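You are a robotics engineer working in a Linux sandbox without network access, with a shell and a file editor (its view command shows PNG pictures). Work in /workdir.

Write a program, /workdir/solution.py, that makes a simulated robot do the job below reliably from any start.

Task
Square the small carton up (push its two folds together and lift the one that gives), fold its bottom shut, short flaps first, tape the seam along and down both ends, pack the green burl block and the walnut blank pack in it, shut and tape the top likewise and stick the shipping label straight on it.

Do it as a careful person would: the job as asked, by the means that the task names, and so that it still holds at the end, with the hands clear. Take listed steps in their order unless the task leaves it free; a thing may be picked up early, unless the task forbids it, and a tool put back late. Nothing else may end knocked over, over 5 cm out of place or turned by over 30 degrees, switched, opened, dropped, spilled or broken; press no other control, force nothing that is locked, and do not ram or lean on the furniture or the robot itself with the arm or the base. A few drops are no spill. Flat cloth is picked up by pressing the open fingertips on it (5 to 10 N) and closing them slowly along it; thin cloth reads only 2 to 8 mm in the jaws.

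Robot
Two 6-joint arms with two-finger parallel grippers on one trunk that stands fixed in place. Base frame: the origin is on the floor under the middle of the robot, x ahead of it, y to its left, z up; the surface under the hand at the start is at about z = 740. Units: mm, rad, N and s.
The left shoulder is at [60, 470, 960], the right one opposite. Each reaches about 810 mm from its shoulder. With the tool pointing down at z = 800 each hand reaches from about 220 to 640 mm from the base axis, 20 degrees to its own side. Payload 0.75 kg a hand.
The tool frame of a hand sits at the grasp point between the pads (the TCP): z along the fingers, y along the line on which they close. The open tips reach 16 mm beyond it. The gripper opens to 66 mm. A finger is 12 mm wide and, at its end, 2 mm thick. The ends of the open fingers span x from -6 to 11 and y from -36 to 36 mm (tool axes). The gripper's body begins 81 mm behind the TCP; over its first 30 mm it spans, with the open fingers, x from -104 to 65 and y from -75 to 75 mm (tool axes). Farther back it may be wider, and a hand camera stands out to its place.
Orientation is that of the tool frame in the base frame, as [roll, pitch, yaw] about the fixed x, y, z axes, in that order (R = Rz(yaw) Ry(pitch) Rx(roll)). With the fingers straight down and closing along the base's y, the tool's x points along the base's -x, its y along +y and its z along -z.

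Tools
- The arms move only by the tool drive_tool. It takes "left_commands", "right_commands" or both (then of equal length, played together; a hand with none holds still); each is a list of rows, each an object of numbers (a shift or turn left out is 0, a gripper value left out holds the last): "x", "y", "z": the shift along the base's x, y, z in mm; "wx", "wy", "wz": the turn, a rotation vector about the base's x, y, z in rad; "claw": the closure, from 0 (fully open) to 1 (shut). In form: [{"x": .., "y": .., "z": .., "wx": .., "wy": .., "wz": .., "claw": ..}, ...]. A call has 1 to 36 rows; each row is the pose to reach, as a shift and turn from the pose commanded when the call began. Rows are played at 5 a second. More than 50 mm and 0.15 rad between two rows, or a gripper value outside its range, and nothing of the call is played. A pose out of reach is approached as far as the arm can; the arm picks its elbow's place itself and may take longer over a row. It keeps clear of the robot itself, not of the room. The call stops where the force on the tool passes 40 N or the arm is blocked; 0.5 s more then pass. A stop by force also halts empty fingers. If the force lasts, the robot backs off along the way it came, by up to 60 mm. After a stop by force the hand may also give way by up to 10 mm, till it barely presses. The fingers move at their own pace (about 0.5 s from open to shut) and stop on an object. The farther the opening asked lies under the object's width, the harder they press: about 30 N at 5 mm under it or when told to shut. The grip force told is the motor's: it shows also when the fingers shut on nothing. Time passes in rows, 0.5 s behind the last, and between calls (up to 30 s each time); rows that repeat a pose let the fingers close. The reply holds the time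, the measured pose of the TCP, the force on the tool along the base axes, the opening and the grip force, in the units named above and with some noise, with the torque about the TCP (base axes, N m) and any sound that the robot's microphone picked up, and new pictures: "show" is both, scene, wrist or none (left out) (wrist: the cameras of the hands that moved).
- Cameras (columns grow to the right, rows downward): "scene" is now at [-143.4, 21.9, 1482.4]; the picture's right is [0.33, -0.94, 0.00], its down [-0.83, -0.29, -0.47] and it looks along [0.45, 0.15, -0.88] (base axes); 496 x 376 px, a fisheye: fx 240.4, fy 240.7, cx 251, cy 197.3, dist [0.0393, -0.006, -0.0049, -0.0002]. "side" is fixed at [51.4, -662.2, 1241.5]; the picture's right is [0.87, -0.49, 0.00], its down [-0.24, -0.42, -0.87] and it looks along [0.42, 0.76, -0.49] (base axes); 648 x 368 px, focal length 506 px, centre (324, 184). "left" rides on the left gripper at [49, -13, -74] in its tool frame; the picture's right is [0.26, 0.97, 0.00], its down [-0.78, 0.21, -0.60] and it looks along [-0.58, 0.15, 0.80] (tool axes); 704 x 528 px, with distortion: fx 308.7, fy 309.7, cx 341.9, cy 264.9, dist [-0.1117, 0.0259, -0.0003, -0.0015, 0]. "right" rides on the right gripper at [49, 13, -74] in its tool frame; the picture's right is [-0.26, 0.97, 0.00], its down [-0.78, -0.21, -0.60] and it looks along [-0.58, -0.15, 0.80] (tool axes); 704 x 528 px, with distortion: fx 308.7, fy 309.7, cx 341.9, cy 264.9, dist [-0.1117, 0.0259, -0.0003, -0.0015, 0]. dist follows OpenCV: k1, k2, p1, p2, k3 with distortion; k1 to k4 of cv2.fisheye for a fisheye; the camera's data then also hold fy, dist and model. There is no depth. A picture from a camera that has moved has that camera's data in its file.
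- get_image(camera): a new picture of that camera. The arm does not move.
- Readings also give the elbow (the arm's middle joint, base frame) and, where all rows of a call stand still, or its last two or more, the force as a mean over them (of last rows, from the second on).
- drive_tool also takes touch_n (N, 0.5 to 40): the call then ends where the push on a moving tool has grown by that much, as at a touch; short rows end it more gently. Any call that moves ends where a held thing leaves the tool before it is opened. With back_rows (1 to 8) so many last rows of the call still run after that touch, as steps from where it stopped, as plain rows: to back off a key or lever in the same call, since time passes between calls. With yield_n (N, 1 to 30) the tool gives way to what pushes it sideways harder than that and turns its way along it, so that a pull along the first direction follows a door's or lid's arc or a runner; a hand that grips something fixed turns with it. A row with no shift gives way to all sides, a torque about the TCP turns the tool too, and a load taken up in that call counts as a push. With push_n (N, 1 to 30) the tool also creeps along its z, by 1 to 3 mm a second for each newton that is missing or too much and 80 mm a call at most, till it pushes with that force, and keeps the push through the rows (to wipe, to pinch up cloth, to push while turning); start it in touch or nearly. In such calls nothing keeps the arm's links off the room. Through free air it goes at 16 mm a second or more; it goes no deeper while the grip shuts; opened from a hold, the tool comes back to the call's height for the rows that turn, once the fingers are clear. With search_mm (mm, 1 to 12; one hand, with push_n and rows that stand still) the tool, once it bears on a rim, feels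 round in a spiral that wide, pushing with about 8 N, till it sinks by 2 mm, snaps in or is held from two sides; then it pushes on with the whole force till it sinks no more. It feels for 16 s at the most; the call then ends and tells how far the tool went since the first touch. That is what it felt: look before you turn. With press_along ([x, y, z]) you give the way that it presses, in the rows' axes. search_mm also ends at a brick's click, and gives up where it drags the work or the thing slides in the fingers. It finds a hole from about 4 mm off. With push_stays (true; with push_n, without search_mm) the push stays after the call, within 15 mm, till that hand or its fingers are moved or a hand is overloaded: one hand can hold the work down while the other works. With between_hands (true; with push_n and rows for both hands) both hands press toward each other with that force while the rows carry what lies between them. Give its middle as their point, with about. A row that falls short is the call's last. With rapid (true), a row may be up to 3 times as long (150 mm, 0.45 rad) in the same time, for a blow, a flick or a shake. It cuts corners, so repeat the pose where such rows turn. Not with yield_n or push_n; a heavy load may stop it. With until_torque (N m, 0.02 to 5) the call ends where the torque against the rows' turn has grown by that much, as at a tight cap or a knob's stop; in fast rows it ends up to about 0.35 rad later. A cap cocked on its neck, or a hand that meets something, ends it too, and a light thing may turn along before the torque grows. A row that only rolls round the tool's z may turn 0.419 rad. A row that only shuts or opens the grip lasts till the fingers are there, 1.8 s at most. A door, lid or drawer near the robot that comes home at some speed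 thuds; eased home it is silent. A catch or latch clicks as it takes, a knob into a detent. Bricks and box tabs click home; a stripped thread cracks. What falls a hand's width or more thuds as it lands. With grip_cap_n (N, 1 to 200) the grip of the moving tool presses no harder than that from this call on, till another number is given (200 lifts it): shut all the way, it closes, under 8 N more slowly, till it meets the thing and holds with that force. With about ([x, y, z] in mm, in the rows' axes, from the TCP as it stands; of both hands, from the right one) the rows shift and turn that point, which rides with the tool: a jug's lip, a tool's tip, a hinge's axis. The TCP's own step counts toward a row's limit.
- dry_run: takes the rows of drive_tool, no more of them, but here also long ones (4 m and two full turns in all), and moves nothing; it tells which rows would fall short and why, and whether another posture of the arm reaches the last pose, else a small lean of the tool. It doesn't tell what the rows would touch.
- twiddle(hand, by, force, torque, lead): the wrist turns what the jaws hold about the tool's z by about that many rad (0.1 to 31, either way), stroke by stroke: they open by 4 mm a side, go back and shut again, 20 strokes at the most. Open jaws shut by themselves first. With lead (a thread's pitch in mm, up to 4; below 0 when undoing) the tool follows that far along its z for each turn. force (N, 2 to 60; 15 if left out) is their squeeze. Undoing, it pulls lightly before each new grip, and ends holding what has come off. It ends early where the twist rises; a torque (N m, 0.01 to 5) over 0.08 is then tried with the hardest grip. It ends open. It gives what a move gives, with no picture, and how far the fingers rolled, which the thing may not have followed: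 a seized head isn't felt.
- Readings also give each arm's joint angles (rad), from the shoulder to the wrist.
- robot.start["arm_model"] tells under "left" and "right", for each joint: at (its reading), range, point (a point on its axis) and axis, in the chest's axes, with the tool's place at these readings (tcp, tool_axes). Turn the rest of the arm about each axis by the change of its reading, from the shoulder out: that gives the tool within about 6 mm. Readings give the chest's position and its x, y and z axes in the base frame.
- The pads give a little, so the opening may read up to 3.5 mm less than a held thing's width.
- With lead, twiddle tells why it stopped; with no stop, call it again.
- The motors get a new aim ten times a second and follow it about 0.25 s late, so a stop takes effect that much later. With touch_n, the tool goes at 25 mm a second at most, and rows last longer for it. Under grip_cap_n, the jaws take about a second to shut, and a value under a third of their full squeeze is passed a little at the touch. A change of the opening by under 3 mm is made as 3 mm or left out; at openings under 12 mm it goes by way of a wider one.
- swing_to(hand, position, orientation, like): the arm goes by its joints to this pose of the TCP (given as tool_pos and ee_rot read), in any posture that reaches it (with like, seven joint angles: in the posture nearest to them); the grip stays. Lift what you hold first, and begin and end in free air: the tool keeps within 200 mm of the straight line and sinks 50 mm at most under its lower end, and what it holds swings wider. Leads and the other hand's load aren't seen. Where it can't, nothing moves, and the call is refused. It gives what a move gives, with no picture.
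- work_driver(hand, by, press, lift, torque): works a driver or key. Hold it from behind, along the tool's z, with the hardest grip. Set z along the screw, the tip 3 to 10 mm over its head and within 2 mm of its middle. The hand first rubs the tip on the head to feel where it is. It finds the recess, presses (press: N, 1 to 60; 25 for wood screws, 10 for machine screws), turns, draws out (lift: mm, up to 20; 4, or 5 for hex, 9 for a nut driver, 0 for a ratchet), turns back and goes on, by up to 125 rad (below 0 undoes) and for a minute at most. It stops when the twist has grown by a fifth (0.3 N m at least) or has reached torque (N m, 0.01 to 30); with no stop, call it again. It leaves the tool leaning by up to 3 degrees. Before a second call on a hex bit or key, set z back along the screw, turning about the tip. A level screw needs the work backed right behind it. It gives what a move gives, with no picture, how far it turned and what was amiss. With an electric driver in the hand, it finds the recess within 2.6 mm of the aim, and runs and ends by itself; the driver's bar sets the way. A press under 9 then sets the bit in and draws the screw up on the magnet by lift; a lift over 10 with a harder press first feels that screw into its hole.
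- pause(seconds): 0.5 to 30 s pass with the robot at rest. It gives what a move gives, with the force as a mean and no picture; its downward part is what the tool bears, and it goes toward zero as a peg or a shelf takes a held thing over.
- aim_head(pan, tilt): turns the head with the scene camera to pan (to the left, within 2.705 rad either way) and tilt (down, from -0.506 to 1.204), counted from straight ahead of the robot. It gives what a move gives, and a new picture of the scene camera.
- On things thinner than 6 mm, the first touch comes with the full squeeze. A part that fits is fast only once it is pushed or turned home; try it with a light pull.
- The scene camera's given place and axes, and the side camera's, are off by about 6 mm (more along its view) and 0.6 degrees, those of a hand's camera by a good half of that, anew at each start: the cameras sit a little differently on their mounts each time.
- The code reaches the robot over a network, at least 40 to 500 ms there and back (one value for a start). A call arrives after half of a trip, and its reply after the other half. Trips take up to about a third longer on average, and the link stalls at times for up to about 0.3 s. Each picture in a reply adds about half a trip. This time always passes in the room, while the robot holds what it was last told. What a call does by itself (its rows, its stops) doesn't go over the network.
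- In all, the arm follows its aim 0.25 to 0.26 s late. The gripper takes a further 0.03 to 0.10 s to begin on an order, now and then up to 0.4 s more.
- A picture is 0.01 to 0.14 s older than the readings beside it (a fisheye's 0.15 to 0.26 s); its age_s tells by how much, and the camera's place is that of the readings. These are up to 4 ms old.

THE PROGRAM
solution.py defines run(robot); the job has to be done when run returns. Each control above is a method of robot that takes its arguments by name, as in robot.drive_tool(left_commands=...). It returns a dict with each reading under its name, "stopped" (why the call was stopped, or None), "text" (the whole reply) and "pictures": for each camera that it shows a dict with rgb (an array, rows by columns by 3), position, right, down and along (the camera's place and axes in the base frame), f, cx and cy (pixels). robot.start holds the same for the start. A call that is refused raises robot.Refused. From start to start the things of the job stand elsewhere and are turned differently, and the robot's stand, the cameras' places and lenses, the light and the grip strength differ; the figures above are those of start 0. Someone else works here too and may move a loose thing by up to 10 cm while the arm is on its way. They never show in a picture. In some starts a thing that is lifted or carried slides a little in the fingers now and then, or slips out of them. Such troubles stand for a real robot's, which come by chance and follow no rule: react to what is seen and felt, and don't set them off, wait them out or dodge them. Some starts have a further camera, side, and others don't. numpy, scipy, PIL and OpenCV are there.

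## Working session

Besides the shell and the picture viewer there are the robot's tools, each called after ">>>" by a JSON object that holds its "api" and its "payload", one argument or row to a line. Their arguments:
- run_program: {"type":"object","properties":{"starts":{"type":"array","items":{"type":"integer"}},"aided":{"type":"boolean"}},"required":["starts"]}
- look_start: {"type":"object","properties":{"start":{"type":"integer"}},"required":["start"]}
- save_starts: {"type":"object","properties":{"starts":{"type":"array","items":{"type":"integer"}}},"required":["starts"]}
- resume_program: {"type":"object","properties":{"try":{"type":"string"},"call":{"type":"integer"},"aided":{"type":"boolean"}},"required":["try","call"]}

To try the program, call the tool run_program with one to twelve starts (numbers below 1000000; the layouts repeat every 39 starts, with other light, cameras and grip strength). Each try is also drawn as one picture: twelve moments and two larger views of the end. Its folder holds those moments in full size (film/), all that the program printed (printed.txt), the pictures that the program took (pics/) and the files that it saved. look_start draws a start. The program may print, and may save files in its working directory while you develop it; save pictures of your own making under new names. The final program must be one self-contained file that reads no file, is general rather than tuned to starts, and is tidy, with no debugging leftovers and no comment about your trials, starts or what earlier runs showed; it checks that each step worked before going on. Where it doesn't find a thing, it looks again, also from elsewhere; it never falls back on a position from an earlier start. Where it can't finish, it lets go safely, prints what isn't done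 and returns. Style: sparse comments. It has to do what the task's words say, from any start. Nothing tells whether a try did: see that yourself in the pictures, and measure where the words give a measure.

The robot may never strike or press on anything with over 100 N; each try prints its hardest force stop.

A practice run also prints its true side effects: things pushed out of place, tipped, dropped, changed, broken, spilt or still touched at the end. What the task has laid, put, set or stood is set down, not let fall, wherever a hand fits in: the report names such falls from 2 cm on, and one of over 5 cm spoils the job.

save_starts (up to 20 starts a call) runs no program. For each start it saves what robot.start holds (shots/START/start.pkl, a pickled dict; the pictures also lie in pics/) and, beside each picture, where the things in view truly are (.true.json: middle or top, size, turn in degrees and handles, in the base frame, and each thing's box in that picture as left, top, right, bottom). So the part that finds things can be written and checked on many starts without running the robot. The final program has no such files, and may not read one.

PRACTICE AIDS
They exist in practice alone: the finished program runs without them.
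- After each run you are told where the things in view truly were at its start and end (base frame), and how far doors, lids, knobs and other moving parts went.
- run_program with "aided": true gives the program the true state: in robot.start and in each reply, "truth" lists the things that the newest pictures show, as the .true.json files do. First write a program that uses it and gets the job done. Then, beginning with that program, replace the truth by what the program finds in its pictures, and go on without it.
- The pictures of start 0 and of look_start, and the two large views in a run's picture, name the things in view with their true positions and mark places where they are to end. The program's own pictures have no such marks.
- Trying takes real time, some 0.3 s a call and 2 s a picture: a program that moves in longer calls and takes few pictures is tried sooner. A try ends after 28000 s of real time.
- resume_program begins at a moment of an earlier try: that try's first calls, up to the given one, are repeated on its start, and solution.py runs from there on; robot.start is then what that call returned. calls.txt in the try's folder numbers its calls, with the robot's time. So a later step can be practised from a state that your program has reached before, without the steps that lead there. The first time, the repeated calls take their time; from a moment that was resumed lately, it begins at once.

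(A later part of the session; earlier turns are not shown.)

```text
truly, at the start (base frame, mm): small carton middle [498.0, -180.0, 742.0], turned -91.0 degrees; green burl block middle [393.0, 25.0, 757.0], turned -106.0 degrees; small carton inside top [453.0, -179.0, 818.0], turned -91.0 degrees; walnut blank pack middle [283.0, 101.0, 751.0], turned -95.0 degrees; shipping label middle [546.0, 31.0, 815.0], turned -62.0 degrees; maple pen blank middle [347.0, 265.0, 785.0], turned -90.0 degrees; small carton front bottom flap middle [409.0, -178.0, 742.0], turned to 0.0 degrees (shut 90.0, open 0.0); small carton left bottom flap middle [413.0, -143.0, 748.0], turned to 0.0 degrees (shut 90.0, open 0.0); small carton back bottom flap middle [405.0, -327.0, 751.0], turned to 0.0 degrees (shut 90.0, open 0.0); label feeder middle [569.0, 43.0, 777.0], turned -62.0 degrees; blue sealing ring middle [281.0, 281.0, 767.0], turned -90.0 degrees; maple pen blank middle [347.0, 310.0, 785.0], turned -90.0 degrees; small carton right bottom flap middle [408.0, -363.0, 744.0], turned to -0.0 degrees (shut 90.0, open 0.0); small carton left wall middle [498.0, -145.0, 748.0], turned to 2.0 degrees (shut 90.0, open 0.0); small carton back wall middle [494.0, -330.0, 751.0], turned to 178.0 degrees (shut 90.0, open 0.0); maple pen blank middle [347.0, 355.0, 785.0], turned -90.0 degrees
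truly, at the end (base frame, mm): small carton middle [390.0, -131.0, 792.0], turned 139.0 degrees; green burl block middle [429.0, -82.0, 760.0], turned -130.0 degrees; small carton inside top [441.0, -73.0, 748.0], turned 139.0 degrees; walnut blank pack middle [430.0, -76.0, 788.0], turned -132.0 degrees; shipping label middle [546.0, 31.0, 815.0], turned -62.0 degrees; black dial gauge middle [347.0, 500.0, 787.0], turned -90.0 degrees; inlet valve middle [342.0, 442.0, 774.0], turned -90.0 degrees; maple pen blank middle [347.0, 355.0, 785.0], turned -90.0 degrees; fittings board middle [315.0, 390.0, 755.0], turned -90.0 degrees; maple pen blank middle [347.0, 310.0, 785.0], turned -90.0 degrees; maple pen blank middle [347.0, 265.0, 785.0], turned -90.0 degrees; red tape gun middle [475.0, -601.0, 769.0], turned -126.0 degrees; chamber base middle [430.0, 670.0, 820.0], turned -90.0 degrees; chamber lid middle [512.0, 430.0, 760.0], turned -90.0 degrees
truly, parts that move: small carton front bottom flap turns from 90 (shut) to 0 (open) degrees: 0 at the start, -1.4 to 90.5 on the way, 90 at the end; small carton left bottom flap turns from 90 (shut) to 0 (open) degrees: 0 at the start, 0 to 143.3 on the way, 89.7 at the end; small carton back bottom flap turns from 90 (shut) to 0 (open) degrees: 0 at the start, -1.3 to 90.5 on the way, 90 at the end; small carton right bottom flap turns from 90 (shut) to 0 (open) degrees: -0 at the start, -0 to 145.3 on the way, 89.7 at the end; small carton left wall turns from 90 (shut) to 0 (open) degrees: 2 at the start, 2 to 135 on the way, 89.1 at the end; small carton back wall turns from 90 (shut) to 0 (open) degrees: 178 at the start, 45 to 178 on the way, 90.9 at the end; small carton left top flap turns from 90 (shut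) to 0 (open) degrees: 0 at the start, 0 to 146.2 on the way, 90.2 at the end; small carton front top flap turns from 90 (shut) to 0 (open) degrees: 0 at the start, -75.3 to 90.4 on the way, 90.3 at the end

start 13: the program ran to its end; ended at 1716 s after 906 calls; force stops 24, the hardest at 60 N; side effects: none; picture: runs/092_start13/film.png
truly, at the start (base frame, mm): small carton middle [438.0, -68.0, 742.0], turned -87.0 degrees; green burl block middle [398.0, 131.0, 757.0], turned -40.0 degrees; small carton inside top [394.0, -70.0, 818.0], turned -87.0 degrees; walnut blank pack middle [419.0, 268.0, 751.0], turned 25.0 degrees; shipping label middle [562.0, 233.0, 815.0], turned -112.0 degrees; small carton left bottom flap middle [352.0, -37.0, 748.0], turned to 0.0 degrees (shut 90.0, open 0.0); small carton front bottom flap middle [350.0, -73.0, 742.0], turned to 0.0 degrees (shut 90.0, open 0.0); small carton left wall middle [436.0, -33.0, 748.0], turned to 2.0 degrees (shut 90.0, open 0.0); small carton back bottom flap middle [358.0, -222.0, 751.0], turned to 0.0 degrees (shut 90.0, open 0.0); maple pen blank middle [397.0, 365.0, 785.0], turned -90.0 degrees; small carton back wall middle [446.0, -218.0, 751.0], turned to 178.0 degrees (shut 90.0, open 0.0); small carton left top flap middle [521.0, -28.0, 748.0], turned to 0.0 degrees (shut 90.0, open 0.0); small carton front top flap middle [527.0, -63.0, 742.0], turned to 0.0 degrees (shut 90.0, open 0.0); blue sealing ring middle [331.0, 381.0, 767.0], turned -90.0 degrees; maple pen blank middle [397.0, 410.0, 785.0], turned -90.0 degrees; small carton back top flap middle [535.0, -213.0, 751.0], turned to 0.0 degrees (shut 90.0, open 0.0)
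truly, at the end (base frame, mm): small carton middle [330.0, -130.0, 792.0], turned 149.0 degrees; green burl block middle [362.0, -71.0, 760.0], turned -120.0 degrees; walnut blank pack middle [366.0, -72.0, 788.0], turned 59.0 degrees; shipping label middle [345.0, -96.0, 845.0], turned -129.0 degrees; wide steel washer middle [331.0, 549.0, 767.0], turned -90.0 degrees; maple pen blank middle [397.0, 455.0, 785.0], turned -90.0 degrees; black dial gauge middle [397.0, 600.0, 787.0], turned -90.0 degrees; maple pen blank middle [397.0, 410.0, 785.0], turned -90.0 degrees; inlet valve middle [392.0, 542.0, 774.0], turned -90.0 degrees; wide steel washer middle [331.0, 605.0, 767.0], turned -90.0 degrees; push-in hose tail middle [397.0, 498.0, 769.0], turned -90.0 degrees; fittings board middle [365.0, 490.0, 755.0], turned -90.0 degrees; maple pen blank middle [397.0, 365.0, 785.0], turned -90.0 degrees; red tape gun middle [438.0, -593.0, 789.0], turned -7.0 degrees
truly, parts that move: small carton left bottom flap turns from 90 (shut) to 0 (open) degrees: 0 at the start, 0 to 143.8 on the way, 89.7 at the end; small carton front bottom flap turns from 90 (shut) to 0 (open) degrees: 0 at the start, -0.3 to 90.7 on the way, 90 at the end; small carton left wall turns from 90 (shut) to 0 (open) degrees: 2 at the start, 2 to 135 on the way, 88.7 at the end; small carton back bottom flap turns from 90 (shut) to 0 (open) degrees: 0 at the start, 0 to 90.5 on the way, 90 at the end; small carton back wall turns from 90 (shut) to 0 (open) degrees: 178 at the start, 45 to 178 on the way, 91.3 at the end; small carton left top flap turns from 90 (shut) to 0 (open) degrees: 0 at the start, 0 to 145.9 on the way, 90 at the end; small carton front top flap turns from 90 (shut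) to 0 (open) degrees: 0 at the start, -73.8 to 90.5 on the way, 90.3 at the end; small carton back top flap turns from 90 (shut) to 0 (open) degrees: 0 at the start, -41.6 to 90.4 on the way, 90.3 at the end

start 15: the program ran to its end; ended at 1043 s after 482 calls; force stops 0; side effects: none; picture: runs/092_start15/film.png
truly, at the start (base frame, mm): small carton middle [433.0, -90.0, 742.0], turned -91.0 degrees; green burl block middle [418.0, 87.0, 757.0], turned 180.0 degrees; small carton inside top [388.0, -89.0, 818.0], turned -91.0 degrees; walnut blank pack middle [356.0, 288.0, 751.0], turned -13.0 degrees; shipping label middle [511.0, 251.0, 815.0], turned -114.0 degrees; small carton front bottom flap middle [344.0, -88.0, 742.0], turned to 0.0 degrees (shut 90.0, open 0.0); small carton left bottom flap middle [349.0, -53.0, 748.0], turned to 0.0 degrees (shut 90.0, open 0.0); small carton back bottom flap middle [341.0, -237.0, 751.0], turned to 0.0 degrees (shut 90.0, open 0.0); small carton left wall middle [434.0, -55.0, 748.0], turned to 2.0 degrees (shut 90.0, open 0.0); small carton back wall middle [429.0, -239.0, 751.0], turned to 178.0 degrees (shut 90.0, open 0.0); small carton right bottom flap middle [344.0, -273.0, 744.0], turned to -0.0 degrees (shut 90.0, open 0.0); small carton left top flap middle [518.0, -56.0, 748.0], turned to 0.0 degrees (shut 90.0, open 0.0); small carton front top flap middle [522.0, -92.0, 742.0], turned to 0.0 degrees (shut 90.0, open 0.0); small carton back top flap middle [518.0, -241.0, 751.0], turned to 0.0 degrees (shut 90.0, open 0.0); maple pen blank middle [397.0, 415.0, 785.0], turned -90.0 degrees; label feeder middle [535.0, 240.0, 777.0], turned -114.0 degrees
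truly, at the end (base frame, mm): small carton middle [316.0, -156.0, 792.0], turned 145.0 degrees; green burl block middle [359.0, -93.0, 760.0], turned 56.0 degrees; small carton inside top [360.0, -93.0, 748.0], turned 145.0 degrees; walnut blank pack middle [356.0, -100.0, 788.0], turned 56.0 degrees; shipping label middle [336.0, -116.0, 845.0], turned -129.0 degrees; wide steel washer middle [331.0, 543.0, 767.0], turned -90.0 degrees; blue sealing ring middle [331.0, 431.0, 767.0], turned -90.0 degrees; maple pen blank middle [397.0, 505.0, 785.0], turned -90.0 degrees; maple pen blank middle [397.0, 460.0, 785.0], turned -90.0 degrees; maple pen blank middle [397.0, 415.0, 785.0], turned -90.0 degrees; push-in hose tail middle [397.0, 548.0, 769.0], turned -90.0 degrees; inlet valve middle [392.0, 592.0, 774.0], turned -90.0 degrees; fittings board middle [365.0, 540.0, 755.0], turned -90.0 degrees; black dial gauge middle [397.0, 650.0, 787.0], turned -90.0 degrees; red tape gun middle [464.0, -486.0, 769.0], turned 19.0 degrees
truly, parts that move: small carton front bottom flap turns from 90 (shut) to 0 (open) degrees: 0 at the start, 0 to 90.7 on the way, 90 at the end; small carton left bottom flap turns from 90 (shut) to 0 (open) degrees: 0 at the start, 0 to 143.7 on the way, 89.7 at the end; small carton back bottom flap turns from 90 (shut) to 0 (open) degrees: 0 at the start, 0 to 90.6 on the way, 90 at the end; small carton left wall turns from 90 (shut) to 0 (open) degrees: 2 at the start, 2 to 135 on the way, 90 at the end; small carton back wall turns from 90 (shut) to 0 (open) degrees: 178 at the start, 45 to 178 on the way, 90 at the end; small carton right bottom flap turns from 90 (shut) to 0 (open) degrees: -0 at the start, -0 to 145.1 on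 the way, 89.7 at the end; small carton left top flap turns from 90 (shut) to 0 (open) degrees: 0 at the start, 0 to 145.8 on the way, 96 at the end; small carton front top flap turns from 90 (shut) to 0 (open) degrees: 0 at the start, -72.3 to 91 on the way, 90.7 at the end

start 17: the program ran to its end; ended at 1686 s after 672 calls; force stops 10, the hardest at 47 N; side effects: none; picture: runs/092_start17/film.png
truly, at the start (base frame, mm): small carton middle [397.0, -158.0, 742.0], turned -63.0 degrees; green burl block middle [365.0, 34.0, 757.0], turned -16.0 degrees; small carton inside top [357.0, -179.0, 818.0], turned -63.0 degrees; walnut blank pack middle [421.0, 212.0, 751.0], turned 162.0 degrees; shipping label middle [556.0, 78.0, 815.0], turned -92.0 degrees; small carton front bottom flap middle [318.0, -199.0, 742.0], turned to 0.0 degrees (shut 90.0, open 0.0); small carton left bottom flap middle [305.0, -166.0, 748.0], turned to 0.0 degrees (shut 90.0, open 0.0); small carton back bottom flap middle [386.0, -332.0, 751.0], turned to 0.0 degrees (shut 90.0, open 0.0); small carton left wall middle [381.0, -127.0, 748.0], turned to 2.0 degrees (shut 90.0, open 0.0); small carton back wall middle [465.0, -291.0, 751.0], turned to 178.0 degrees (shut 90.0, open 0.0); small carton right bottom flap middle [406.0, -362.0, 744.0], turned to -0.0 degrees (shut 90.0, open 0.0); small carton right wall middle [481.0, -323.0, 744.0], turned to 2.0 degrees (shut 90.0, open 0.0); small carton left top flap middle [456.0, -88.0, 748.0], turned to 0.0 degrees (shut 90.0, open 0.0); small carton front top flap middle [476.0, -118.0, 742.0], turned to 0.0 degrees (shut 90.0, open 0.0); small carton back top flap middle [544.0, -251.0,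 751.0], turned to 0.0 degrees (shut 90.0, open 0.0); maple pen blank middle [397.0, 315.0, 785.0], turned -90.0 degrees
truly, at the end (base frame, mm): small carton middle [326.0, -155.0, 792.0], turned 148.0 degrees; green burl block middle [358.0, -93.0, 760.0], turned -122.0 degrees; small carton inside top [367.0, -90.0, 748.0], turned 148.0 degrees; walnut blank pack middle [359.0, -95.0, 788.0], turned 58.0 degrees; shipping label middle [345.0, -117.0, 845.0], turned -122.0 degrees; black dial gauge middle [397.0, 550.0, 787.0], turned -90.0 degrees; inlet valve middle [392.0, 492.0, 774.0], turned -90.0 degrees; maple pen blank middle [397.0, 405.0, 785.0], turned -90.0 degrees; maple pen blank middle [397.0, 360.0, 785.0], turned -90.0 degrees; fittings board middle [365.0, 440.0, 755.0], turned -90.0 degrees; maple pen blank middle [397.0, 315.0, 785.0], turned -90.0 degrees
truly, parts that move: small carton front bottom flap turns from 90 (shut) to 0 (open) degrees: 0 at the start, -0.1 to 90.7 on the way, 90 at the end; small carton left bottom flap turns from 90 (shut) to 0 (open) degrees: 0 at the start, 0 to 143.6 on the way, 89.7 at the end; small carton back bottom flap turns from 90 (shut) to 0 (open) degrees: 0 at the start, 0 to 90.6 on the way, 90 at the end; small carton left wall turns from 90 (shut) to 0 (open) degrees: 2 at the start, 2 to 135 on the way, 89.1 at the end; small carton back wall turns from 90 (shut) to 0 (open) degrees: 178 at the start, 45 to 178 on the way, 90.9 at the end; small carton right bottom flap turns from 90 (shut) to 0 (open) degrees: -0 at the start, -0 to 146 on the way, 89.7 at the end; small carton right wall turns from 90 (shut) to 0 (open) degrees: 2 at the start, 2 to 135 on the way, 89.1 at the end; small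 carton left top flap turns from 90 (shut) to 0 (open) degrees: 0 at the start, 0 to 146 on the way, 90 at the end

start 19: the program ran to its end; ended at 1403 s after 656 calls; force stops 8, the hardest at 43 N; side effects: none; picture: runs/092_start19/film.png
truly, at the start (base frame, mm): small carton middle [418.0, -161.0, 742.0], turned -90.0 degrees; green burl block middle [367.0, 51.0, 757.0], turned 137.0 degrees; small carton inside top [374.0, -161.0, 818.0], turned -90.0 degrees; walnut blank pack middle [401.0, 192.0, 751.0], turned 69.0 degrees; shipping label middle [561.0, 112.0, 815.0], turned -110.0 degrees; small carton left bottom flap middle [333.0, -126.0, 748.0], turned to 0.0 degrees (shut 90.0, open 0.0); small carton front bottom flap middle [329.0, -161.0, 742.0], turned to 0.0 degrees (shut 90.0, open 0.0); small carton left wall middle [418.0, -125.0, 748.0], turned to 2.0 degrees (shut 90.0, open 0.0); small carton back bottom flap middle [330.0, -311.0, 751.0], turned to 0.0 degrees (shut 90.0, open 0.0); small carton back wall middle [419.0, -310.0, 751.0], turned to 178.0 degrees (shut 90.0, open 0.0); small carton left top flap middle [503.0, -125.0, 748.0], turned to 0.0 degrees (shut 90.0, open 0.0); small carton front top flap middle [507.0, -160.0, 742.0], turned to 0.0 degrees (shut 90.0, open 0.0); maple pen blank middle [397.0, 315.0, 785.0], turned -90.0 degrees; small carton right bottom flap middle [334.0, -346.0, 744.0], turned to -0.0 degrees (shut 90.0, open 0.0); small carton right wall middle [419.0, -346.0, 744.0], turned to 2.0 degrees (shut 90.0, open 0.0); small carton back top flap middle [508.0, -310.0, 751.0], turned to 0.0 degrees (shut 90.0, open 0.0)
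truly, at the end (base frame, mm): small carton middle [255.0, -182.0, 866.0], turned -44.0 degrees; green burl block middle [408.0, 203.0, 779.0], turned 73.0 degrees; small carton inside top [309.0, -127.0, 911.0], turned -44.0 degrees; walnut blank pack middle [401.0, 193.0, 751.0], turned 69.0 degrees; shipping label middle [561.0, 112.0, 815.0], turned -110.0 degrees; red tape gun middle [365.0, -507.0, 789.0], turned -44.0 degrees; black dial gauge middle [397.0, 550.0, 787.0], turned -90.0 degrees; inlet valve middle [392.0, 492.0, 774.0], turned -90.0 degrees; maple pen blank middle [397.0, 405.0, 785.0], turned -90.0 degrees; small carton front bottom flap middle [277.0, -160.0, 940.0], turned to 53.3 degrees (shut 90.0, open 0.0); maple pen blank middle [397.0, 360.0, 785.0], turned -90.0 degrees; fittings board middle [365.0, 440.0, 755.0], turned -90.0 degrees; small carton right bottom flap middle [365.0, -180.0, 914.0], turned to 88.9 degrees (shut 90.0, open 0.0); maple pen blank middle [397.0, 315.0, 785.0], turned -90.0 degrees; small carton right wall middle [392.0, -207.0, 866.0], turned to 87.4 degrees (shut 90.0, open 0.0); small carton back bottom flap middle [346.0, -99.0, 940.0], turned to 53.3 degrees (shut 90.0, open 0.0)
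truly, parts that move: small carton left bottom flap turns from 90 (shut) to 0 (open) degrees: 0 at the start, 0 to 143.2 on the way, 89 at the end; small carton front bottom flap turns from 90 (shut) to 0 (open) degrees: 0 at the start, -1.5 to 90.4 on the way, 53.3 at the end; small carton left wall turns from 90 (shut) to 0 (open) degrees: 2 at the start, 2 to 135 on the way, 87.4 at the end; small carton back bottom flap turns from 90 (shut) to 0 (open) degrees: 0 at the start, -2.3 to 90.4 on the way, 53.3 at the end; small carton back wall turns from 90 (shut) to 0 (open) degrees: 178 at the start, 45 to 178 on the way, 92.6 at the end; small carton left top flap turns from 90 (shut) to 0 (open) degrees: 0 at the start, 0 to 0 on the way, 0 at the end; small carton front top flap turns from 90 (shut) to 0 (open) degrees: 0 at the start, -5.2 to 4.3 on the way, 1.4 at the end; small carton right bottom flap turns from 90 (shut) to 0 (open) degrees: -0 at the start, -0 to 145.7 on the way, 88.9 at the end

start 21: the program ran to its end; ended at 1101 s after 527 calls; force stops 0; side effects: none; picture: runs/092_start21/film.png
truly, at the start (base frame, mm): small carton middle [489.0, -68.0, 742.0], turned -92.0 degrees; green burl block middle [350.0, 142.0, 757.0], turned 14.0 degrees; small carton inside top [444.0, -66.0, 818.0], turned -92.0 degrees; walnut blank pack middle [345.0, 288.0, 751.0], turned 140.0 degrees; shipping label middle [514.0, 223.0, 815.0], turned -88.0 degrees; label feeder middle [540.0, 224.0, 777.0], turned -88.0 degrees; maple pen blank middle [397.0, 415.0, 785.0], turned -90.0 degrees; small carton left bottom flap middle [406.0, -29.0, 748.0], turned to 0.0 degrees (shut 90.0, open 0.0); blue sealing ring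 middle [331.0, 431.0, 767.0], turned -90.0 degrees; small carton front bottom flap middle [400.0, -64.0, 742.0], turned to 0.0 degrees (shut 90.0, open 0.0); maple pen blank middle [397.0, 460.0, 785.0], turned -90.0 degrees; small carton back bottom flap middle [394.0, -214.0, 751.0], turned to 0.0 degrees (shut 90.0, open 0.0); maple pen blank middle [397.0, 505.0, 785.0], turned -90.0 degrees; small carton left wall middle [490.0, -33.0, 748.0], turned to 2.0 degrees (shut 90.0, open 0.0); blue sealing ring middle [331.0, 487.0, 767.0], turned -90.0 degrees; small carton back wall middle [483.0, -218.0, 751.0], turned to 178.0 degrees (shut 90.0, open 0.0)
truly, at the end (base frame, mm): small carton middle [324.0, -154.0, 792.0], turned 148.0 degrees; green burl block middle [358.0, -88.0, 760.0], turned 58.0 degrees; walnut blank pack middle [363.0, -90.0, 788.0], turned 58.0 degrees; shipping label middle [344.0, -108.0, 845.0], turned -121.0 degrees; blue sealing ring middle [331.0, 487.0, 767.0], turned -90.0 degrees; blue sealing ring middle [331.0, 431.0, 767.0], turned -90.0 degrees; wide steel washer middle [331.0, 543.0, 767.0], turned -90.0 degrees; maple pen blank middle [397.0, 505.0, 785.0], turned -90.0 degrees; maple pen blank middle [397.0, 460.0, 785.0], turned -90.0 degrees; maple pen blank middle [397.0, 415.0, 785.0], turned -90.0 degrees; wide steel washer middle [331.0, 599.0, 767.0], turned -90.0 degrees; inlet valve middle [392.0, 592.0, 774.0], turned -90.0 degrees; fittings board middle [365.0, 540.0, 755.0], turned -90.0 degrees; black dial gauge middle [397.0, 650.0, 787.0], turned -90.0 degrees; wide steel washer middle [331.0, 655.0, 767.0], turned -90.0 degrees
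truly, parts that move: small carton left bottom flap turns from 90 (shut) to 0 (open) degrees: 0 at the start, 0 to 143.3 on the way, 89.7 at the end; small carton front bottom flap turns from 90 (shut) to 0 (open) degrees: 0 at the start, -1.4 to 90.6 on the way, 90 at the end; small carton back bottom flap turns from 90 (shut) to 0 (open) degrees: 0 at the start, -1.5 to 90.6 on the way, 90 at the end; small carton left wall turns from 90 (shut) to 0 (open) degrees: 2 at the start, 2 to 135 on the way, 88.8 at the end; small carton back wall turns from 90 (shut) to 0 (open) degrees: 178 at the start, 45 to 178 on the way, 91.2 at the end; small carton left top flap turns from 90 (shut) to 0 (open) degrees: 0 at the start, 0 to 146.7 on the way, 91.9 at the end; small carton front top flap turns from 90 (shut) to 0 (open) degrees: 0 at the start, -74.1 to 90.5 on the way, 90.4 at the end; small carton back top flap turns from 90 (shut) to 0 (open) degrees: 0 at the start, -39.8 to 90.5 on the way, 90.3 at the end
```

```bash
cd /workdir && for s in 0 1 4 6 7 19; do echo "#### $s"; grep -E 'DROP|LANDED|RECOV|_gun from|FAILED|retry|Not done|not done' runs/092_start$s/out.txt | cut -c1-170 | head -50; done
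```

```text
#### 0
  turn_gun from [506 -323 740] -7 1.0 comfort 0.30
  DROP 1 [503 -458 1107]
  LANDED [143 t301] -
  pull_gun from [713 -507 740] 163 1.0 comfort 0.30
  turn_gun from [571 -550 740] 167 1.0 comfort 0.30
  RECOVERED [164 t336]
  DROP 2 [469 -551 1102]
  LANDED [176 t357] -
  turn_gun from [604 -581 789] 157 0.0 comfort 0.20
  retry: the tape gun isn't in the hand
  turn_gun from [595 -580 789] 153 0.0 comfort 0.25
  retry: stopped in row 5 (right hand): the force on the tool passed its limit at 40 N (the readings are from after the stop); the commanded pose is now the measured one
  turn_gun from [597 -581 789] 153 0.0 comfort 0.23
  retry: stopped in row 6 (right hand): the force on the tool passed its limit at 41 N (the readings are from after the stop); the commanded pose is now the measured one
  turn_gun from [611 -585 789] 153 0.0 comfort 0.22
  retry: stopped in row 6 (right hand): the force on the tool passed its limit at 41 N (the readings are from after the stop); the commanded pose is now the measured one
  FAILED: stopped in row 6 (right hand): the force on the tool passed its limit at 41 N (the readings are from after the stop); the commanded pose is now the measured one
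  turn_gun from [622 -587 789] 152 0.0 comfort 0.17
  retry: stopped in row 5 (right hand): the force on the tool passed its limit at 40 N (the readings are from after the stop); the commanded pose is now the measured one
  turn_gun from [621 -588 789] 152 0.0 comfort 0.18
  retry: stopped in row 6 (right hand): the force on the tool passed its limit at 41 N (the readings are from after the stop); the commanded pose is now the measured one
  turn_gun from [635 -591 789] 151 0.0 comfort 0.11
  retry: stopped in row 6 (right hand): the force on the tool passed its limit at 40 N (the readings are from after the stop); the commanded pose is now the measured one
  turn_gun from [645 -592 789] 152 0.0 comfort 0.05
  retry: stopped in row 6 (right hand): the force on the tool passed its limit at 40 N (the readings are from after the stop); the commanded pose is now the measured one
  FAILED: stopped in row 6 (right hand): the force on the tool passed its limit at 40 N (the readings are from after the stop); the commanded pose is now the measured one
  pull_gun from [659 -596 789] 152 0.0 comfort 0.30
  pull_gun from [674 -625 789] 141 0.0 comfort 0.30
  pull_gun from [683 -629 789] 138 0.0 comfort 0.30
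  pull_gun from [708 -625 789] 145 0.0 comfort 0.30
  pull_gun from [715 -607 789] 158 0.0 comfort 0.30
  pull_gun from [749 -617 789] 161 0.0 comfort 0.30
  pull_gun from [777 -625 789] 160 0.0 comfort 0.16
  pull_gun from [738 -605 827] 177 0.0 comfort 0.30
  turn_gun from [639 -577 827] 169 0.0 comfort 0.30
  retry: the tape gun isn't in the hand
  turn_gun from [640 -579 827] 168 0.0 comfort 0.30
  retry: the tape gun isn't in the hand
  turn_gun from [641 -581 827] 166 0.0 comfort 0.30
  retry: the tape gun isn't in the hand
  turn_gun from [642 -583 827] 164 0.0 comfort 0.30
  retry: the tape gun isn't in the hand
  retry: the tape gun isn't in the hand
  turn_gun from [643 -587 827] 162 0.0 comfort 0.30
  retry: the tape gun isn't in the hand
  turn_gun from [643 -591 827] 157 0.0 comfort 0.30
  retry: the tape gun isn't in the hand
  turn_gun from [642 -595 827] 152 0.0 comfort 0.30
  retry: the tape gun isn't in the hand
  turn_gun from [641 -600 827] 147 0.0 comfort 0.29
#### 1
  turn_gun from [427 -543 740] 6 1.0 comfort 0.30
  DROP 1 [525 -391 1104]
  LANDED [162 t371] -
  turn_gun from [669 -460 740] 151 1.0 comfort 0.12
  RECOVERED [173 t394]
  DROP 2 [486 -549 1097]
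  LANDED [185 t417] [472 -548 827] y159 t90
  turn_gun from [479 -517 827] 161 0.0 comfort 0.30
  retry: the tape gun isn't in the hand
  turn_gun from [482 -518 827] 163 0.0 comfort 0.30
  retry: the tape gun isn't in the hand
  turn_gun from [486 -521 827] 166 0.0 comfort 0.30
  retry: the tape gun isn't in the hand
  turn_gun from [482 -516 827] 165 0.0 comfort 0.30
  retry: the tape gun isn't in the hand
  FAILED: the tape gun isn't in the hand
  turn_gun from [482 -517 827] 166 0.0 comfort 0.30
  retry: the tape gun isn't in the hand
  turn_gun from [482 -516 827] 167 0.0 comfort 0.30
  retry: the tape gun isn't in the hand
  turn_gun from [482 -517 827] 166 0.0 comfort 0.30
  retry: the tape gun isn't in the hand
  turn_gun from [481 -516 827] 167 0.0 comfort 0.30
  retry: the tape gun isn't in the hand
  FAILED: the tape gun isn't in the hand
  turn_gun from [486 -518 827] 167 0.0 comfort 0.30
  retry: the tape gun isn't in the hand
  turn_gun from [482 -516 827] 167 0.0 comfort 0.30
  retry: the tape gun isn't in the hand
  turn_gun from [481 -515 827] 167 0.0 comfort 0.30
  retry: the tape gun isn't in the hand
  turn_gun from [481 -515 827] 167 0.0 comfort 0.30
  retry: the tape gun isn't in the hand
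  turn_gun from [481 -515 827] 167 0.0 comfort 0.30
  retry: the tape gun isn't in the hand
  turn_gun from [478 -513 827] 168 0.0 comfort 0.30
  retry: the tape gun isn't in the hand
  turn_gun from [478 -512 827] 168 0.0 comfort 0.30
  retry: the tape gun isn't in the hand
  turn_gun from [479 -513 827] 169 0.0 comfort 0.30
  retry: the tape gun isn't in the hand
  retry: the tape gun isn't in the hand
  turn_gun from [479 -513 827] 170 0.0 comfort 0.30
  retry: the tape gun isn't in the hand
  turn_gun from [478 -512 827] 170 0.0 comfort 0.30
  retry: the tape gun isn't in the hand
  turn_gun from [477 -510 827] 171 0.0 comfort 0.30
  retry: the tape gun isn't in the hand
  turn_gun from [477 -509 827] 172 0.0 comfort 0.30
  retry: the tape gun isn't in the hand
#### 4
  turn_gun from [479 -541 740] 6 1.0 comfort 0.30
  DROP 1 [448 -590 1096]
  LANDED [162 t404] -
  turn_gun from [582 -632 740] 134 1.0 comfort 0.22
  RECOVERED [173 t429]
  DROP 2 [515 -395 1112]
  LANDED [185 t459] -
  pull_gun from [737 -480 740] 147 1.0 comfort 0.23
  turn_gun from [595 -547 740] 148 1.0 comfort 0.23
  RECOVERED [206 t506]
  DROP 3 [483 -514 1100]
  LANDED [218 t534] -
  turn_gun from [602 -518 789] 160 0.0 comfort 0.21
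  retry: stopped in row 6 (right hand): the force on the tool passed its limit at 41 N (the readings are from after the stop); the commanded pose is now the measured one
  turn_gun from [618 -521 789] 160 0.0 comfort 0.17
  retry: the tape gun isn't in the hand
  turn_gun from [605 -517 789] 159 0.0 comfort 0.23
  retry: stopped in row 6 (right hand): the force on the tool passed its limit at 40 N (the readings are from after the stop); the commanded pose is now the measured one
  turn_gun from [617 -520 789] 158 0.0 comfort 0.18
  retry: stopped in row 6 (right hand): the force on the tool passed its limit at 40 N (the readings are from after the stop); the commanded pose is now the measured one
  FAILED: stopped in row 6 (right hand): the force on the tool passed its limit at 40 N (the readings are from after the stop); the commanded pose is now the measured one
  turn_gun from [631 -522 789] 158 0.0 comfort 0.11
  retry: the tape gun isn't in the hand
  turn_gun from [641 -522 789] 158 0.0 comfort 0.06
  retry: stopped in row 1 (right hand): the force on the tool passed its limit at 41 N (the readings are from after the stop); the commanded pose is now the measured one
  pull_gun from [656 -523 789] 158 0.0 comfort 0.30
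  turn_gun from [505 -601 798] 56 -1.0 comfort 0.30
  turn_gun from [331 -551 789] -21 0.0 comfort 0.30
  retry: stopped in row 6 (right hand): the force on the tool passed its limit at 56 N (the readings are from after the stop); the commanded pose is now the measured one
  turn_gun from [331 -552 789] -20 0.0 comfort 0.30
  retry: stopped in row 6 (right hand): the force on the tool passed its limit at 49 N (the readings are from after the stop); the commanded pose is now the measured one
  turn_gun from [326 -549 789] -21 0.0 comfort 0.30
  retry: stopped in row 6 (right hand): the force on the tool passed its limit at 62 N (the readings are from after the stop); the commanded pose is now the measured one
  turn_gun from [327 -550 789] -21 0.0 comfort 0.30
  retry: stopped in row 6 (right hand): the force on the tool passed its limit at 64 N (the readings are from after the stop); the commanded pose is now the measured one
  turn_gun from [333 -552 789] -20 0.0 comfort 0.30
  retry: stopped in row 6 (right hand): the force on the tool passed its limit at 40 N (the readings are from after the stop); the commanded pose is now the measured one
  turn_gun from [328 -550 789] -20 0.0 comfort 0.30
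  retry: stopped in row 6 (right hand): the force on the tool passed its limit at 66 N (the readings are from after the stop); the commanded pose is now the measured one
  turn_gun from [350 -557 789] -20 0.0 comfort 0.23
  retry: the tape gun isn't in the hand
  turn_gun from [347 -552 789] -22 0.0 comfort 0.23
  retry: the tape gun isn't in the hand
  retry: the tape gun isn't in the hand
  turn_gun from [352 -553 789] -23 0.0 comfort 0.30
  retry: the tape gun isn't in the hand
  turn_gun from [350 -551 789] -25 0.0 comfort 0.30
  retry: the tape gun isn't in the hand
  turn_gun from [351 -549 789] -26 0.0 comfort 0.30
  retry: the tape gun isn't in the hand
#### 6
  turn_gun from [443 -502 740] 15 1.0 comfort 0.30
  DROP 1 [511 -455 1105]
  LANDED [172 t432] -
  FAILED: the tape gun can't be seen
  FAILED: the tape gun can't be seen
  FAILED: the tape gun can't be seen
  retry: the tape gun can't be seen
  retry: the tape gun can't be seen
  retry: the tape gun can't be seen
  retry: the tape gun can't be seen
  FAILED: the tape gun can't be seen
  retry: the tape gun can't be seen
  retry: the tape gun can't be seen
  retry: the tape gun can't be seen
  retry: the tape gun can't be seen
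  FAILED: the tape gun can't be seen
#### 7
  turn_gun from [493 -503 740] 31 1.0 comfort 0.30
  DROP 1 [445 -556 1102]
  LANDED [163 t381] -
  turn_gun from [604 -611 789] 153 0.0 comfort 0.18
  retry: the tape gun isn't in the hand
  turn_gun from [605 -611 789] 151 0.0 comfort 0.18
  retry: the tape gun isn't in the hand
  turn_gun from [608 -613 789] 149 0.0 comfort 0.17
  retry: the tape gun isn't in the hand
  turn_gun from [603 -611 789] 149 0.0 comfort 0.19
  retry: the tape gun isn't in the hand
  FAILED: the tape gun isn't in the hand
  turn_gun from [591 -608 789] 149 0.0 comfort 0.24
  retry: the tape gun isn't in the hand
  turn_gun from [584 -606 789] 148 0.0 comfort 0.26
  retry: the tape gun isn't in the hand
  turn_gun from [576 -602 789] 149 0.0 comfort 0.25
  retry: the tape gun isn't in the hand
  turn_gun from [569 -600 789] 148 0.0 comfort 0.28
  retry: stopped in row 6 (right hand): the force on the tool passed its limit at 40 N (the readings are from after the stop); the commanded pose is now the measured one
  FAILED: stopped in row 6 (right hand): the force on the tool passed its limit at 40 N (the readings are from after the stop); the commanded pose is now the measured one
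  turn_gun from [569 -600 789] 148 0.0 comfort 0.27
  retry: the tape gun isn't in the hand
  turn_gun from [564 -600 789] 148 0.0 comfort 0.28
  retry: stopped in row 6 (right hand): the force on the tool passed its limit at 40 N (the readings are from after the stop); the commanded pose is now the measured one
  turn_gun from [563 -597 789] 149 0.0 comfort 0.27
  retry: the tape gun isn't in the hand
  turn_gun from [554 -593 789] 148 0.0 comfort 0.30
  retry: the tape gun isn't in the hand
  FAILED: the tape gun isn't in the hand
  turn_gun from [543 -592 789] 147 0.0 comfort 0.30
  retry: stopped in row 6 (right hand): the force on the tool passed its limit at 41 N (the readings are from after the stop); the commanded pose is now the measured one
  turn_gun from [542 -589 789] 147 0.0 comfort 0.30
  retry: stopped in row 6 (right hand): the force on the tool passed its limit at 41 N (the readings are from after the stop); the commanded pose is now the measured one
  turn_gun from [542 -591 789] 147 0.0 comfort 0.30
  retry: stopped in row 5 (right hand): the force on the tool passed its limit at 40 N (the readings are from after the stop); the commanded pose is now the measured one
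  turn_gun from [542 -591 789] 147 0.0 comfort 0.30
  retry: the tape gun isn't in the hand
  turn_gun from [534 -586 789] 147 0.0 comfort 0.30
  retry: stopped in row 6 (right hand): the force on the tool passed its limit at 42 N (the readings are from after the stop); the commanded pose is now the measured one
  turn_gun from [534 -586 789] 147 0.0 comfort 0.30
  retry: stopped in row 6 (right hand): the force on the tool passed its limit at 42 N (the readings are from after the stop); the commanded pose is now the measured one
  turn_gun from [534 -586 789] 147 0.0 comfort 0.30
  retry: stopped in row 6 (right hand): the force on the tool passed its limit at 42 N (the readings are from after the stop); the commanded pose is now the measured one
  turn_gun from [535 -587 789] 146 0.0 comfort 0.30
  retry: stopped in row 6 (right hand): the force on the tool passed its limit at 40 N (the readings are from after the stop); the commanded pose is now the measured one
  retry: stopped in row 6 (right hand): the force on the tool passed its limit at 40 N (the readings are from after the stop); the commanded pose is now the measured one
  turn_gun from [534 -586 789] 147 0.0 comfort 0.30
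  retry: stopped in row 6 (right hand): the force on the tool passed its limit at 43 N (the readings are from after the stop); the commanded pose is now the measured one
  turn_gun from [533 -585 789] 147 0.0 comfort 0.30
#### 19
  turn_gun from [521 -495 740] -13 1.0 comfort 0.30
  DROP 1 [518 -394 1112]
  LANDED [160 t362] -
  turn_gun from [609 -374 789] 135 0.0 comfort 0.28
  retry: stopped in row 6 (right hand): the force on the tool passed its limit at 41 N (the readings are from after the stop); the commanded pose is now the measured one
  turn_gun from [621 -373 789] 136 0.0 comfort 0.24
  retry: stopped in row 6 (right hand): the force on the tool passed its limit at 40 N (the readings are from after the stop); the commanded pose is now the measured one
  turn_gun from [622 -373 789] 136 0.0 comfort 0.24
  retry: the tape gun isn't in the hand
  turn_gun from [614 -374 789] 134 0.0 comfort 0.27
  retry: the tape gun isn't in the hand
  FAILED: the tape gun isn't in the hand
  turn_gun from [606 -372 789] 133 0.0 comfort 0.30
  retry: stopped in row 6 (right hand): the force on the tool passed its limit at 41 N (the readings are from after the stop); the commanded pose is now the measured one
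  turn_gun from [619 -370 789] 133 0.0 comfort 0.25
  retry: the tape gun isn't in the hand
  turn_gun from [608 -368 789] 132 0.0 comfort 0.29
  retry: stopped in row 6 (right hand): the force on the tool passed its limit at 41 N (the readings are from after the stop); the commanded pose is now the measured one
  turn_gun from [620 -367 789] 132 0.0 comfort 0.25
  retry: stopped in row 6 (right hand): the force on the tool passed its limit at 43 N (the readings are from after the stop); the commanded pose is now the measured one
  FAILED: stopped in row 6 (right hand): the force on the tool passed its limit at 43 N (the readings are from after the stop); the commanded pose is now the measured one
  turn_gun from [633 -365 789] 133 0.0 comfort 0.19
  retry: stopped in row 6 (right hand): the force on the tool passed its limit at 40 N (the readings are from after the stop); the commanded pose is now the measured one
  turn_gun from [643 -362 789] 133 0.0 comfort 0.14
  retry: stopped in row 6 (right hand): the force on the tool passed its limit at 43 N (the readings are from after the stop); the commanded pose is now the measured one
  turn_gun from [652 -358 789] 134 0.0 comfort 0.09
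  retry: the tape gun isn't in the hand
  turn_gun from [657 -357 789] 134 0.0 comfort 0.06
  retry: the tape gun isn't in the hand
  FAILED: the tape gun isn't in the hand
  turn_gun from [653 -356 789] 132 0.0 comfort 0.09
  retry: stopped in row 1 (right hand): the force on the tool passed its limit at 43 N (the readings are from after the stop); the commanded pose is now the measured one
  turn_gun from [663 -354 789] 133 0.0 comfort 0.02
  retry: the tape gun isn't in the hand
  pull_gun from [673 -353 789] 132 0.0 comfort 0.30
  turn_gun from [625 -412 798] 146 -1.0 comfort 0.19
  turn_gun from [345 -556 789] -27 0.0 comfort 0.30
  retry: the tape gun isn't in the hand
  turn_gun from [344 -554 789] -28 0.0 comfort 0.30
  retry: the tape gun isn't in the hand
  turn_gun from [345 -554 789] -29 0.0 comfort 0.30
  retry: the tape gun isn't in the hand
  turn_gun from [344 -553 789] -29 0.0 comfort 0.30
  retry: the tape gun isn't in the hand
  turn_gun from [345 -553 789] -30 0.0 comfort 0.30
  retry: the tape gun isn't in the hand
  turn_gun from [345 -551 789] -31 0.0 comfort 0.30
  retry: the tape gun isn't in the hand
  turn_gun from [344 -549 789] -31 0.0 comfort 0.30
  retry: the tape gun isn't in the hand
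```

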